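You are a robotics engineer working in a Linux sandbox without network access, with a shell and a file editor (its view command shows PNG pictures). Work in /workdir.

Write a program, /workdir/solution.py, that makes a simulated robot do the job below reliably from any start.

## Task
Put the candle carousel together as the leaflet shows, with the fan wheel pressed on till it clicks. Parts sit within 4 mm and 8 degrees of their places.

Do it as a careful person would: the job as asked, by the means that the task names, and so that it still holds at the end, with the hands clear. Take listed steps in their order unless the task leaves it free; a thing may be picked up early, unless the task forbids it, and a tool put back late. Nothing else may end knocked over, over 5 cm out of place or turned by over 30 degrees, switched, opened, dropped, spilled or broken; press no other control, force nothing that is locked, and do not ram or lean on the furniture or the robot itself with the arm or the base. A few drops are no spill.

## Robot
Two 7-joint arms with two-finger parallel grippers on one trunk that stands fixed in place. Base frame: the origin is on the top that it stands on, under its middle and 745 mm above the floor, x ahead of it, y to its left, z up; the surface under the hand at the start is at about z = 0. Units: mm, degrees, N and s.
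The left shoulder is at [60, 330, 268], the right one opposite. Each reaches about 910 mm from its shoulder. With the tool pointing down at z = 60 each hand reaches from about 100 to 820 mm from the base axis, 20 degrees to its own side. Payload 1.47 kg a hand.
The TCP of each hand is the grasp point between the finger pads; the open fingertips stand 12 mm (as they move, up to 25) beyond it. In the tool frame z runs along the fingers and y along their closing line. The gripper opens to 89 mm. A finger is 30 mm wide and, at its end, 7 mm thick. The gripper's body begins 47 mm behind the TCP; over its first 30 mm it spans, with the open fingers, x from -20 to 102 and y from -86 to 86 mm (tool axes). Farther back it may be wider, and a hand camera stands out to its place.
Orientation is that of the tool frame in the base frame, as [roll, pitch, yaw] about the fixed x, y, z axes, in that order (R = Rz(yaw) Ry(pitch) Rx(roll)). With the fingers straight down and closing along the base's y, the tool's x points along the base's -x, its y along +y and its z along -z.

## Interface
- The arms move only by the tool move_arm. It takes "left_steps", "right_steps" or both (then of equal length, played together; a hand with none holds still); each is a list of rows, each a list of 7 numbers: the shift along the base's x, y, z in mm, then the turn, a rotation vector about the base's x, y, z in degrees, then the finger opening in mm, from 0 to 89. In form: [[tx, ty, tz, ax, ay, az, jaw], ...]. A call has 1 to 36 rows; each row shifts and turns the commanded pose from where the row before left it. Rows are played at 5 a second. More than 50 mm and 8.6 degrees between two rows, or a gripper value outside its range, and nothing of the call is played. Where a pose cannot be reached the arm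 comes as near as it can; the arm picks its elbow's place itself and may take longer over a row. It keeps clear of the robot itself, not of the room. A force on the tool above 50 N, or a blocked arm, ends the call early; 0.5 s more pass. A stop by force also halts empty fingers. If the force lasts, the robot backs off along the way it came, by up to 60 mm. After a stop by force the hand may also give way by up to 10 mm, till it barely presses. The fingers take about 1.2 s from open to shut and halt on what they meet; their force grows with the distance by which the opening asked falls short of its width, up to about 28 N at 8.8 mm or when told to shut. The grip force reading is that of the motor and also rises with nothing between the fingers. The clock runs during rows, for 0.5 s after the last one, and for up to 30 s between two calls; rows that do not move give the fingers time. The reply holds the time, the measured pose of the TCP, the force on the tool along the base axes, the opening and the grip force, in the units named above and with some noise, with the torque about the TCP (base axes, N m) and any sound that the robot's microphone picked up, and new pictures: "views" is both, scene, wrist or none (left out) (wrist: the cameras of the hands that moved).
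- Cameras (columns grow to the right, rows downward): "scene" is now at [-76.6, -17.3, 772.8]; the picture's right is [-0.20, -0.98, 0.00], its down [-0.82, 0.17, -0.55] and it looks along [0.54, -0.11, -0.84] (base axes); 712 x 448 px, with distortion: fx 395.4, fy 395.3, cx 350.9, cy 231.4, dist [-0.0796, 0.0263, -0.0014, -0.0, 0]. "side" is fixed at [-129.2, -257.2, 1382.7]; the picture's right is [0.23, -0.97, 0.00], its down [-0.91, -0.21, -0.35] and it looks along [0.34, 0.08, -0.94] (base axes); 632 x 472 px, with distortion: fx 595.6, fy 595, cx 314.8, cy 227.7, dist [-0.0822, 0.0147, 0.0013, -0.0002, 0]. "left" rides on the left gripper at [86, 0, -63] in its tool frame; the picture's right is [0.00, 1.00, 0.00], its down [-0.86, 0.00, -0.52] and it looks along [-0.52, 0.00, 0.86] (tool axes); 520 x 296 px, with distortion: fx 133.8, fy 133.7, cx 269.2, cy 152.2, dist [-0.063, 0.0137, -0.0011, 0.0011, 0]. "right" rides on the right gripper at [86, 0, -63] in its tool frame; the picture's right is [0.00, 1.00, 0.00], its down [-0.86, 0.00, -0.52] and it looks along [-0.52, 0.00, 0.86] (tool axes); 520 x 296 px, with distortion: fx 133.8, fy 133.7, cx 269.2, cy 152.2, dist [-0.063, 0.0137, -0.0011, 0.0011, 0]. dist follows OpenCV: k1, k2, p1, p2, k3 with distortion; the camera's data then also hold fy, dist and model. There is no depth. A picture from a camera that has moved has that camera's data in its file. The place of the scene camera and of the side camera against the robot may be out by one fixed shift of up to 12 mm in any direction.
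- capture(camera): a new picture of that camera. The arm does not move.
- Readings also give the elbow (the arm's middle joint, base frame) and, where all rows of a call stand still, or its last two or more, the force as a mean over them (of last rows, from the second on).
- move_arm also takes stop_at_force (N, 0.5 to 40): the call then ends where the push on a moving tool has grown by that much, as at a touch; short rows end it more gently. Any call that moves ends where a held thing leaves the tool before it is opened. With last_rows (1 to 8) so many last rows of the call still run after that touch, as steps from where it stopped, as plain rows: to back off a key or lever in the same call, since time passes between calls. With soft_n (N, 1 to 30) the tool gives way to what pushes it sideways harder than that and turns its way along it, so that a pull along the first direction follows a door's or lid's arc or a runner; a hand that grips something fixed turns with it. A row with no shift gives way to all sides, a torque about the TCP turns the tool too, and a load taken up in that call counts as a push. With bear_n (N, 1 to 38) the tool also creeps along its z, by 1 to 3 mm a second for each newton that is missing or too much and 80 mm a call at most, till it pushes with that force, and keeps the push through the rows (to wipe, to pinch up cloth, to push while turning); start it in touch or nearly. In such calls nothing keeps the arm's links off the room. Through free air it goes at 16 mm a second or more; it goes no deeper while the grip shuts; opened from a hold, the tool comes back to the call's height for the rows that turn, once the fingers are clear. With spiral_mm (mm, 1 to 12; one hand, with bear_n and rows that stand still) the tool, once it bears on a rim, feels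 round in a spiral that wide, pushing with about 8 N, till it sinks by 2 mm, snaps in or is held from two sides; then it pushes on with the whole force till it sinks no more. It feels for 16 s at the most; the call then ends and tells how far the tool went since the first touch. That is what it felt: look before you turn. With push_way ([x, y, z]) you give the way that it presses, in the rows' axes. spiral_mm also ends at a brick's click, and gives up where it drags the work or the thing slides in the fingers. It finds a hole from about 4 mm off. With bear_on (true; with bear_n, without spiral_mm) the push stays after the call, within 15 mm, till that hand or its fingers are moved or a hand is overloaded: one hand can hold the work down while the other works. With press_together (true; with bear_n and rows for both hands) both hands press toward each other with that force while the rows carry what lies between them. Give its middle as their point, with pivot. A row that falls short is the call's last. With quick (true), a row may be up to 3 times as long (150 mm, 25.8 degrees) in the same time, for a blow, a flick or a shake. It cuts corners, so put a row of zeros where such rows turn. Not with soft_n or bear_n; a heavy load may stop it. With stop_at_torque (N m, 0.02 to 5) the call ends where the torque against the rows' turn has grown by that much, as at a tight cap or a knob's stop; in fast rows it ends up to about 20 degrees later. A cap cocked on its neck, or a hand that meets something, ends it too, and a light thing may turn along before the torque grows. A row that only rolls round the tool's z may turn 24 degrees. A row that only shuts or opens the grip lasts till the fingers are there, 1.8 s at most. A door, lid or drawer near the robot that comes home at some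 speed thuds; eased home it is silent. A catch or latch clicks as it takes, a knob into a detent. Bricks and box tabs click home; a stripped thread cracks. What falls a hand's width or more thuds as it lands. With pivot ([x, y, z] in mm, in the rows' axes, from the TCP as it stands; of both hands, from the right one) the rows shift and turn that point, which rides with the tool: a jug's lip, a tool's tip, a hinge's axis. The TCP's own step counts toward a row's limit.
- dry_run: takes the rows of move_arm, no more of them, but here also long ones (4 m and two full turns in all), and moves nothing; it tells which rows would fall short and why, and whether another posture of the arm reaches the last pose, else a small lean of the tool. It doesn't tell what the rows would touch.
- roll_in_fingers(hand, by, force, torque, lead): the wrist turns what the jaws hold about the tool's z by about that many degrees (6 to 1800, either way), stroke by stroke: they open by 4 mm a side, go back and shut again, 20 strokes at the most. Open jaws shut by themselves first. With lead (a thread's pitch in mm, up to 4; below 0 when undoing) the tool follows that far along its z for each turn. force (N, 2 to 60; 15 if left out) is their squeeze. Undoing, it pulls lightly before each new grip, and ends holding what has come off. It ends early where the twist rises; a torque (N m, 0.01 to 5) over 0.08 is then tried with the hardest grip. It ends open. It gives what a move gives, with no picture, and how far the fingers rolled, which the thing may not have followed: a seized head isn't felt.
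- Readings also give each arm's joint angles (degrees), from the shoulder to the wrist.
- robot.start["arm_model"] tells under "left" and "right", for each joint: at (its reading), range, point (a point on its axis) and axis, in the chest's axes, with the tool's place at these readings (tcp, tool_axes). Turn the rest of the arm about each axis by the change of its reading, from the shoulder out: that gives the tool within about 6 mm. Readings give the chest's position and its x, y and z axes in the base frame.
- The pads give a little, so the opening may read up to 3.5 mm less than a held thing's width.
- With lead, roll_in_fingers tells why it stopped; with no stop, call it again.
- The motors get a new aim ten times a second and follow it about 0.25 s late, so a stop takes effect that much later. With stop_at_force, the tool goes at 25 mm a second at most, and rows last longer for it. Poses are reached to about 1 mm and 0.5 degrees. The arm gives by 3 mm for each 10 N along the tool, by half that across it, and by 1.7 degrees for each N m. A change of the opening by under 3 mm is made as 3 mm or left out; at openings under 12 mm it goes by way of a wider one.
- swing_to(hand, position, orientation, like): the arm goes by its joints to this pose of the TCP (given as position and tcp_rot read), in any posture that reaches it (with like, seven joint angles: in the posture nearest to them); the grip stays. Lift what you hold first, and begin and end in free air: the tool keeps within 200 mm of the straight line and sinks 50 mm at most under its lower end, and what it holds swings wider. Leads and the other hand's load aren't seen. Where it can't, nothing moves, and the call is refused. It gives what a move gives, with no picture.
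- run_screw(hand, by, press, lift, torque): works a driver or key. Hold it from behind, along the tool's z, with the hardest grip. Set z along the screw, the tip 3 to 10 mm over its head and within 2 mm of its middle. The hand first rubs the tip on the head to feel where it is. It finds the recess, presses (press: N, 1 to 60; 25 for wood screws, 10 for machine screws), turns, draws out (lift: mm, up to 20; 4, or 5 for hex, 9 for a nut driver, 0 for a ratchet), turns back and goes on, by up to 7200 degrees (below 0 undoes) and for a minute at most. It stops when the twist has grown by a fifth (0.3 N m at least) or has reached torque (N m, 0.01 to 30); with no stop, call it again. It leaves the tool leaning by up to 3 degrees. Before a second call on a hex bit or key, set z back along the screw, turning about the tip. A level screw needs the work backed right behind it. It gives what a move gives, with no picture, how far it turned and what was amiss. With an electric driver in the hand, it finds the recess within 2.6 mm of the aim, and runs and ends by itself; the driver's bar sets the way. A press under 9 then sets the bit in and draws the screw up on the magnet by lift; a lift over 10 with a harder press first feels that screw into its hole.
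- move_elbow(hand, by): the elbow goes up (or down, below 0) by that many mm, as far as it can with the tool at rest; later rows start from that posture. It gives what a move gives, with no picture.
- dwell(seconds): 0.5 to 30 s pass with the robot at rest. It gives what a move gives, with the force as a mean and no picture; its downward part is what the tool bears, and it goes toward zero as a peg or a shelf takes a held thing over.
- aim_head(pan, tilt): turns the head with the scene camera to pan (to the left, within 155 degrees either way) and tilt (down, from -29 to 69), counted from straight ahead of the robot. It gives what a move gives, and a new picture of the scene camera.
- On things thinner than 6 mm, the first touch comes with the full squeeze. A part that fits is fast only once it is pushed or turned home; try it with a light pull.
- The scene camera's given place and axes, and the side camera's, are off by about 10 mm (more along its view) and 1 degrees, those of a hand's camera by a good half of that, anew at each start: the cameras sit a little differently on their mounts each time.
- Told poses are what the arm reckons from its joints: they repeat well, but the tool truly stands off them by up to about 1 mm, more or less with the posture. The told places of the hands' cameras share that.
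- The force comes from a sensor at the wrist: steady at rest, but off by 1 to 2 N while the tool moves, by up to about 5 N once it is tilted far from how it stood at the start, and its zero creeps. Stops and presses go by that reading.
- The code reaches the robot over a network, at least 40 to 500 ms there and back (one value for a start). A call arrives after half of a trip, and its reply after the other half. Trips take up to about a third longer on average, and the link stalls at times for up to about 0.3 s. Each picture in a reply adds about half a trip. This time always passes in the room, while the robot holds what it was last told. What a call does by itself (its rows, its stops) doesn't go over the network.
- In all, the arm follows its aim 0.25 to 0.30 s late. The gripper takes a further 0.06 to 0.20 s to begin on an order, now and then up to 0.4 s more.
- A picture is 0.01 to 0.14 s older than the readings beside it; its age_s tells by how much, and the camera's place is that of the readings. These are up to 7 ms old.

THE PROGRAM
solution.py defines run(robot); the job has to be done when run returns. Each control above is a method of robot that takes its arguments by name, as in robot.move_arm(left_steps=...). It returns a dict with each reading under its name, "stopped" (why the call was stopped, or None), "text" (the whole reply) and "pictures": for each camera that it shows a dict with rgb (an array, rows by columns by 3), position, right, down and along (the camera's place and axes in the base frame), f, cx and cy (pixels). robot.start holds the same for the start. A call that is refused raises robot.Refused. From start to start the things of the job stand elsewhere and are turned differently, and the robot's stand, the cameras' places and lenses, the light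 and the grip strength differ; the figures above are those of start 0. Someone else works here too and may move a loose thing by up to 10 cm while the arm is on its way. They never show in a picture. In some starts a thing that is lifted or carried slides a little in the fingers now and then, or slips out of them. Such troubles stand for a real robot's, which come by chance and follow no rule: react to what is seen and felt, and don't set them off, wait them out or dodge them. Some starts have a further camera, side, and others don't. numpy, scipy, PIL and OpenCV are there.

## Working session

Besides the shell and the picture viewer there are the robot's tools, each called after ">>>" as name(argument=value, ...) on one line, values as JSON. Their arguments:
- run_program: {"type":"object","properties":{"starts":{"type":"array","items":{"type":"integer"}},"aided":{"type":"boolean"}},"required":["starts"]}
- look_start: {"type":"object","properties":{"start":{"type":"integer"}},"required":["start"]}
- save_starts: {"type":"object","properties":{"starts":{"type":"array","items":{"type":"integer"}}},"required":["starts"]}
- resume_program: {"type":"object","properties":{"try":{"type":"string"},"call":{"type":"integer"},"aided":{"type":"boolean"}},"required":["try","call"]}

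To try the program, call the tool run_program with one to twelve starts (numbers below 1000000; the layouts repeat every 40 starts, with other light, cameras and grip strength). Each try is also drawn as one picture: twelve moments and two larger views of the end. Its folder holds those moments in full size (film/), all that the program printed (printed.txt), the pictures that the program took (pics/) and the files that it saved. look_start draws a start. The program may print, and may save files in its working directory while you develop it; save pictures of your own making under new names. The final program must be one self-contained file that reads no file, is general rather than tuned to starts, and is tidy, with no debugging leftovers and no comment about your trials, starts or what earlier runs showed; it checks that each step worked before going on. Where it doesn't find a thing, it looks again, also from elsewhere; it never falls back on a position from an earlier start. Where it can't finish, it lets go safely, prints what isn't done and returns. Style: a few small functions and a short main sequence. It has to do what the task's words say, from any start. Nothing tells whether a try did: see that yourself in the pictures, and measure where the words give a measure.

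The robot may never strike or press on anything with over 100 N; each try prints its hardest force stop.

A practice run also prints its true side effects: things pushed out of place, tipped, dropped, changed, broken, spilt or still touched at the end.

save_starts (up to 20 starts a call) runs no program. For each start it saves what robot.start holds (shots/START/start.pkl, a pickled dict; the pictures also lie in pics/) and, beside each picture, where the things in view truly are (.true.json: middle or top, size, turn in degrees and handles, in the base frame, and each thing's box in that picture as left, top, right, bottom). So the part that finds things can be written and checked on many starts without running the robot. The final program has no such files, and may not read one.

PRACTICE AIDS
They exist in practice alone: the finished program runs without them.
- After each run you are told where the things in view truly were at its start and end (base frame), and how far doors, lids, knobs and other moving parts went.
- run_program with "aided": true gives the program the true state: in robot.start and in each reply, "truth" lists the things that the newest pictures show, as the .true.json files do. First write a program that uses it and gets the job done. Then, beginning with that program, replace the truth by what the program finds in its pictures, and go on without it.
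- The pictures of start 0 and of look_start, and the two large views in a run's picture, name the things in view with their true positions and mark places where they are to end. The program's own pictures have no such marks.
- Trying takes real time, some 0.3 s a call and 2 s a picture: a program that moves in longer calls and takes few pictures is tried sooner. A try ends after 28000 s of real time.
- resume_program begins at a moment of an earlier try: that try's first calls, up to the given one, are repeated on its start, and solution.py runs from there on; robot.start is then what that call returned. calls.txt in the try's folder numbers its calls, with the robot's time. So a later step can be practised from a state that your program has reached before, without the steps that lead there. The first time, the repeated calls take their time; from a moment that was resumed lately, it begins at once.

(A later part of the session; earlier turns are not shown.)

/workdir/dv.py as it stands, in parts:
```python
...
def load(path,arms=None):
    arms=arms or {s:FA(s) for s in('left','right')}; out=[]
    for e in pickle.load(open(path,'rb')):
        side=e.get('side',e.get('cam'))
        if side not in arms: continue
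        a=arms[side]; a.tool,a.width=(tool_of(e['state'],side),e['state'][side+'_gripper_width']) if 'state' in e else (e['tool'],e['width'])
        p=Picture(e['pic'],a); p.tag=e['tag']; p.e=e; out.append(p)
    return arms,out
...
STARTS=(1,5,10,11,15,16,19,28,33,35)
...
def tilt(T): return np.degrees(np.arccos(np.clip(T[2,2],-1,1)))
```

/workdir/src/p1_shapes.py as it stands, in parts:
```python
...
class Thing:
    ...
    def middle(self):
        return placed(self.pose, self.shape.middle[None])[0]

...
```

```bash
cd /workdir && cat > t.py <<'E'
import json,glob,numpy as np
KIND={'carousel base':'base','red turntable':'TT','wooden fir':'fir','wooden snowman':'snow','wooden bell':'bell','turned post':'post','red candle':'cand','green crown piece':'crown','fan vane':'vane'}
for s in range(40):
    T={}
    for f in glob.glob(f'shots/{s}/pics/*.true.json'):
        d=json.load(open(f))
        d=d if isinstance(d,list) else d.get('things',d)
        for t in d: T[(t['name'],*t['centre'])]=t
    out=[]
    for k,t in sorted(T.items()):
        n=KIND.get(t['name'],t['name'])
        if n in('post','cand','crown') and t.get('tilt',0)<5: continue
        if n in('fir','snow','bell','TT') and t.get('tilt',0)<5: continue
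        if n=='vane' and t.get('tilt',0)<5: continue
        out.append('%s(%d,%d,%d t%d)'%(n,*t['centre'],t.get('tilt',0)))
    print(s,' '.join(out))
E
python t.py
```

```text
0 base(324,-53,9 t0) vane(397,-528,9 t75) vane(608,-436,9 t75)
1 base(270,-97,9 t0) vane(175,-493,9 t75) vane(582,-486,9 t75) fir(156,83,10 t98)
2 base(326,-56,9 t0) vane(221,-434,11 t90) vane(322,-525,9 t75) vane(441,-521,9 t75) fir(278,379,11 t99)
3 base(325,-46,9 t0) vane(225,-376,10 t33) vane(354,-504,9 t75)
4 base(356,-69,9 t0) vane(225,-246,9 t75) vane(251,-468,11 t90) vane(377,-489,9 t75)
5 base(318,-107,9 t0) vane(172,-451,9 t75) vane(228,-569,9 t75) TT(189,111,77 t23) snow(546,249,11 t97)
6 base(299,-57,9 t0) vane(213,-441,9 t75) vane(452,-515,9 t75)
7 base(298,-98,9 t0) vane(176,-534,11 t171) vane(310,-579,9 t75) vane(559,-437,9 t75)
8 base(295,-110,9 t0) vane(346,-578,9 t75)
9 base(281,-63,9 t0) vane(129,-459,9 t75) vane(285,-528,9 t75)
10 base(345,-60,9 t0) vane(258,-493,9 t75) vane(434,-429,17 t75)
11 base(295,-110,9 t0) vane(202,-529,9 t75) vane(409,-576,9 t75) fir(243,-6,18 t70)
12 base(389,-60,9 t0) vane(376,-529,9 t75) vane(467,-476,21 t31)
13 base(341,-111,9 t0) vane(306,-560,9 t75)
14 base(329,-60,9 t0) vane(211,-420,9 t75) vane(333,-493,9 t75) bell(233,164,10 t100) fir(149,111,11 t99)
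15 base(343,-57,9 t0) vane(203,-441,9 t75) vane(345,-431,30 t6) vane(433,-529,9 t75) vane(635,-386,9 t75) bell(229,121,10 t100)
16 base(331,-64,9 t0) vane(253,-417,15 t87) vane(438,-522,9 t75) snow(218,225,11 t97)
17 base(307,-60,9 t0) vane(207,-485,11 t90) vane(277,-389,12 t14) vane(435,-508,9 t75) vane(596,-442,9 t75)
18 base(286,-53,9 t0) vane(203,-471,6 t33) bell(366,352,10 t100)
19 base(345,-60,9 t0) vane(340,-501,9 t75) vane(575,-498,9 t75) vane(622,-321,9 t75) snow(486,361,11 t97)
20 base(392,-59,9 t0) vane(221,-491,9 t71) vane(620,-309,9 t75)
21 base(345,-60,9 t0) vane(206,-440,11 t90) vane(440,-506,9 t75)
22 base(332,-64,9 t0) vane(199,-292,9 t75) vane(447,-507,9 t75) vane(574,-462,9 t75)
23 base(321,-44,9 t0) vane(208,-475,8 t58) vane(352,-528,9 t75)
24 base(300,-97,9 t0) vane(204,-553,11 t171)
25 base(362,-115,9 t0) vane(201,-489,9 t75) vane(617,-485,9 t75) TT(227,61,76 t20) bell(269,294,10 t100)
26 base(345,-10,9 t0)
27 base(336,-55,9 t0) vane(206,-423,9 t75) vane(309,-526,9 t75) vane(426,-502,9 t75) bell(403,351,10 t100)
28 base(297,-52,9 t0) vane(207,-404,9 t75) TT(385,372,76 t20)
29 base(355,-59,9 t0) vane(203,-387,9 t75) vane(245,-470,9 t75) vane(478,-508,9 t75) fir(211,65,10 t98)
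30 base(323,-57,9 t0) vane(150,-485,9 t75)
31 base(390,-54,9 t0) vane(241,-473,6 t30) vane(387,-511,9 t75) fir(278,366,10 t98)
32 base(345,-60,9 t0) vane(205,-451,9 t65) vane(250,-484,11 t171) vane(366,-528,9 t75) fir(208,173,10 t98)
33 base(334,-113,9 t0) vane(253,-414,19 t171) vane(284,-563,9 t75) vane(462,-148,11 t171) vane(582,-479,9 t75)
34 base(331,-55,9 t0) vane(181,-487,11 t90) vane(345,-528,9 t75)
35 base(388,-70,9 t0) vane(205,-368,9 t75) vane(383,-501,9 t75) vane(592,-376,9 t75) snow(372,375,11 t97)
36 base(367,-66,9 t0) vane(335,-524,9 t75) vane(616,-380,9 t75)
37 base(314,-67,9 t0) vane(192,-398,9 t75) vane(257,-501,9 t75)
38 base(363,-58,9 t0) vane(193,-451,9 t75) vane(368,-524,9 t75) vane(457,-388,17 t75)
39 base(346,-61,9 t0) vane(213,-399,9 t75) vane(396,-506,9 t75)
```

```bash
cd /workdir && cat > t2.py <<'E'
from dv import *
for s in STARTS:
    things,table=pickle.load(open(f'v/th{s}.pkl','rb'))
    print(s,table[:,:2].min(0).round(),table[:,:2].max(0).round(),' '.join('%s(%d,%d,%d t%d)'%(t.kind[:4],*t.middle(),tilt(t.pose)) for t in things if t.kind in('vane','finial','wheel','rack','tray','base','crown')))
E
python t2.py; python - <<'E'
import pickle
s=pickle.load(open('/workdir/shots/0/start.pkl','rb'))
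print(s['arm_model']['left']); print([k for k in s])
E
```

```text
1 [-100. -740.] [695. 520.] base(270,-96,10 t0) rack(350,-376,13 t0) tray(351,139,10 t0) vane(338,-452,31 t1) vane(294,-452,30 t1) crow(296,-327,31 t0) vane(494,-568,11 t75) fini(305,290,21 t10) whee(419,-310,33 t0) vane(582,-484,11 t77) vane(357,-548,10 t77) vane(175,-493,9 t79)
5 [-100. -745.] [695. 520.] base(317,-107,10 t0) rack(349,-376,13 t0) tray(350,139,10 t0) vane(425,-451,31 t1) fini(278,292,24 t3) vane(332,-473,31 t1) crow(296,-326,32 t0) vane(249,-451,30 t3) vane(536,-494,11 t78) vane(171,-450,11 t78) whee(418,-309,34 t0) vane(227,-567,9 t40)
10 [ -50. -690.] [745. 565.] base(345,-60,10 t0) rack(400,-326,13 t0) tray(401,188,11 t0) vane(344,-402,30 t3) fini(262,63,23 t2) vane(300,-402,30 t2) crow(326,-265,31 t0) vane(217,-408,10 t77) vane(586,-354,11 t77) vane(434,-429,18 t78) whee(470,-260,33 t0) vane(256,-493,10 t72)
11 [-100. -745.] [695. 520.] base(294,-109,10 t0) rack(349,-375,13 t0) tray(349,140,11 t0) vane(381,-451,31 t1) vane(293,-451,30 t2) crow(296,-302,31 t0) vane(552,-404,10 t76) fini(152,-23,25 t6) vane(524,-560,10 t76) whee(419,-309,33 t0) vane(202,-528,9 t74) vane(412,-567,12 t70)
15 [ -55. -690.] [740. 570.] base(342,-55,10 t0) rack(399,-325,13 t0) tray(396,185,10 t0) vane(475,-401,31 t3) fini(371,338,25 t3) vane(344,-430,31 t7) crow(345,-276,31 t2) vane(431,-526,13 t74) vane(636,-384,11 t75) whee(468,-259,33 t1) vane(202,-440,10 t76) vane(534,-489,15 t3)
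16 [ -50. -695.] [745. 570.] base(332,-64,10 t0) rack(399,-326,13 t0) tray(401,189,10 t0) vane(475,-402,31 t2) vane(344,-402,31 t2) vane(387,-402,31 t0) crow(346,-277,32 t1) fini(561,212,26 t16) vane(574,-477,12 t170) whee(469,-260,33 t0) vane(253,-416,16 t88) vane(437,-521,12 t88)
19 [ -55. -690.] [745. 570.] base(346,-59,10 t0) rack(399,-326,13 t0) tray(392,179,10 t0) fini(385,349,25 t4) vane(388,-401,30 t3) crow(346,-276,31 t1) vane(621,-319,12 t78) vane(575,-496,12 t78) vane(553,-400,19 t90) whee(469,-259,33 t1) vane(207,-437,10 t76) vane(338,-500,9 t76)
28 [ -50. -690.] [745. 570.] base(297,-50,10 t0) rack(382,-318,13 t0) tray(401,205,10 t0) vane(458,-394,31 t2) vane(327,-394,31 t3) vane(282,-394,30 t1) crow(329,-245,32 t1) vane(517,-438,31 t1) vane(206,-404,10 t77) fini(265,224,24 t11) whee(452,-252,33 t0) vane(399,-508,15 t7)
33 [-100. -740.] [695. 520.] base(334,-113,10 t0) rack(314,-374,13 t0) tray(351,139,11 t0) vane(391,-449,31 t1) crow(260,-325,31 t0) vane(462,-147,10 t170) vane(582,-478,12 t77) whee(383,-307,33 t0) vane(252,-413,18 t166) vane(283,-563,8 t72) vane(468,-546,16 t88)
35 [ -50. -690.] [745. 570.] base(388,-68,10 t0) rack(399,-326,13 t0) tray(399,190,11 t0) crow(346,-252,32 t1) vane(494,-480,22 t27) vane(204,-366,10 t79) whee(469,-259,33 t0) vane(343,-401,31 t3) vane(596,-481,11 t78) vane(590,-374,10 t76) vane(382,-499,12 t80) fini(367,50,8 t100)
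{'at': [26.43, 6.69, 12.72, 94.47, -1.52, 78.97, -140.64], 'range': [[-175.0, 175.0], [-116.0, 118.0], [-175.0, 175.0], [-3.0, 181.0], [-175.0, 175.0], [-95.0, 178.0], [-175.0, 175.0]], 'point': [[60.0, 330.0, 0.0], [60.0, 330.0, 0.0], [90.6, 314.8, 291.0], [131.0, 281.8, 285.1], [403.6, 60.8, 295.8], [403.6, 60.8, 295.8], [462.5, 12.6, 198.9]], 'axis': [[0.0, 0.0, -1.0], [0.4452, 0.8954, 0.0], [-0.1043, 0.0518, -0.9932], [0.63, 0.7762, -0.0256], [-0.7591, 0.6224, 0.1906], [0.6341, 0.7732, 0.0005], [-0.0008, 0.0001, 1.0]], 'slides': [False, False, False, False, False, False, False], 'tcp': [462.6, 12.6, 49.1], 'tool_axes': [[-1.0, 0.0, -0.0008], [0.0, 1.0, -0.0001], [0.0008, -0.0001, -1.0]]}
['stopped', 'text', 'clock', 'left_position', 'left_tcp_rot', 'left_wrist_force', 'left_moment', 'left_gripper_width', 'left_gripper_force', 'left_joint angles', 'left_elbow', 'right_position', 'right_tcp_rot', 'right_wrist_force', 'right_moment', 'right_gripper_width', 'right_gripper_force', 'right_joint angles', 'right_elbow', 'chest position', 'chest axes', 'head pan, tilt', 'pictures', 'arm_model']
```

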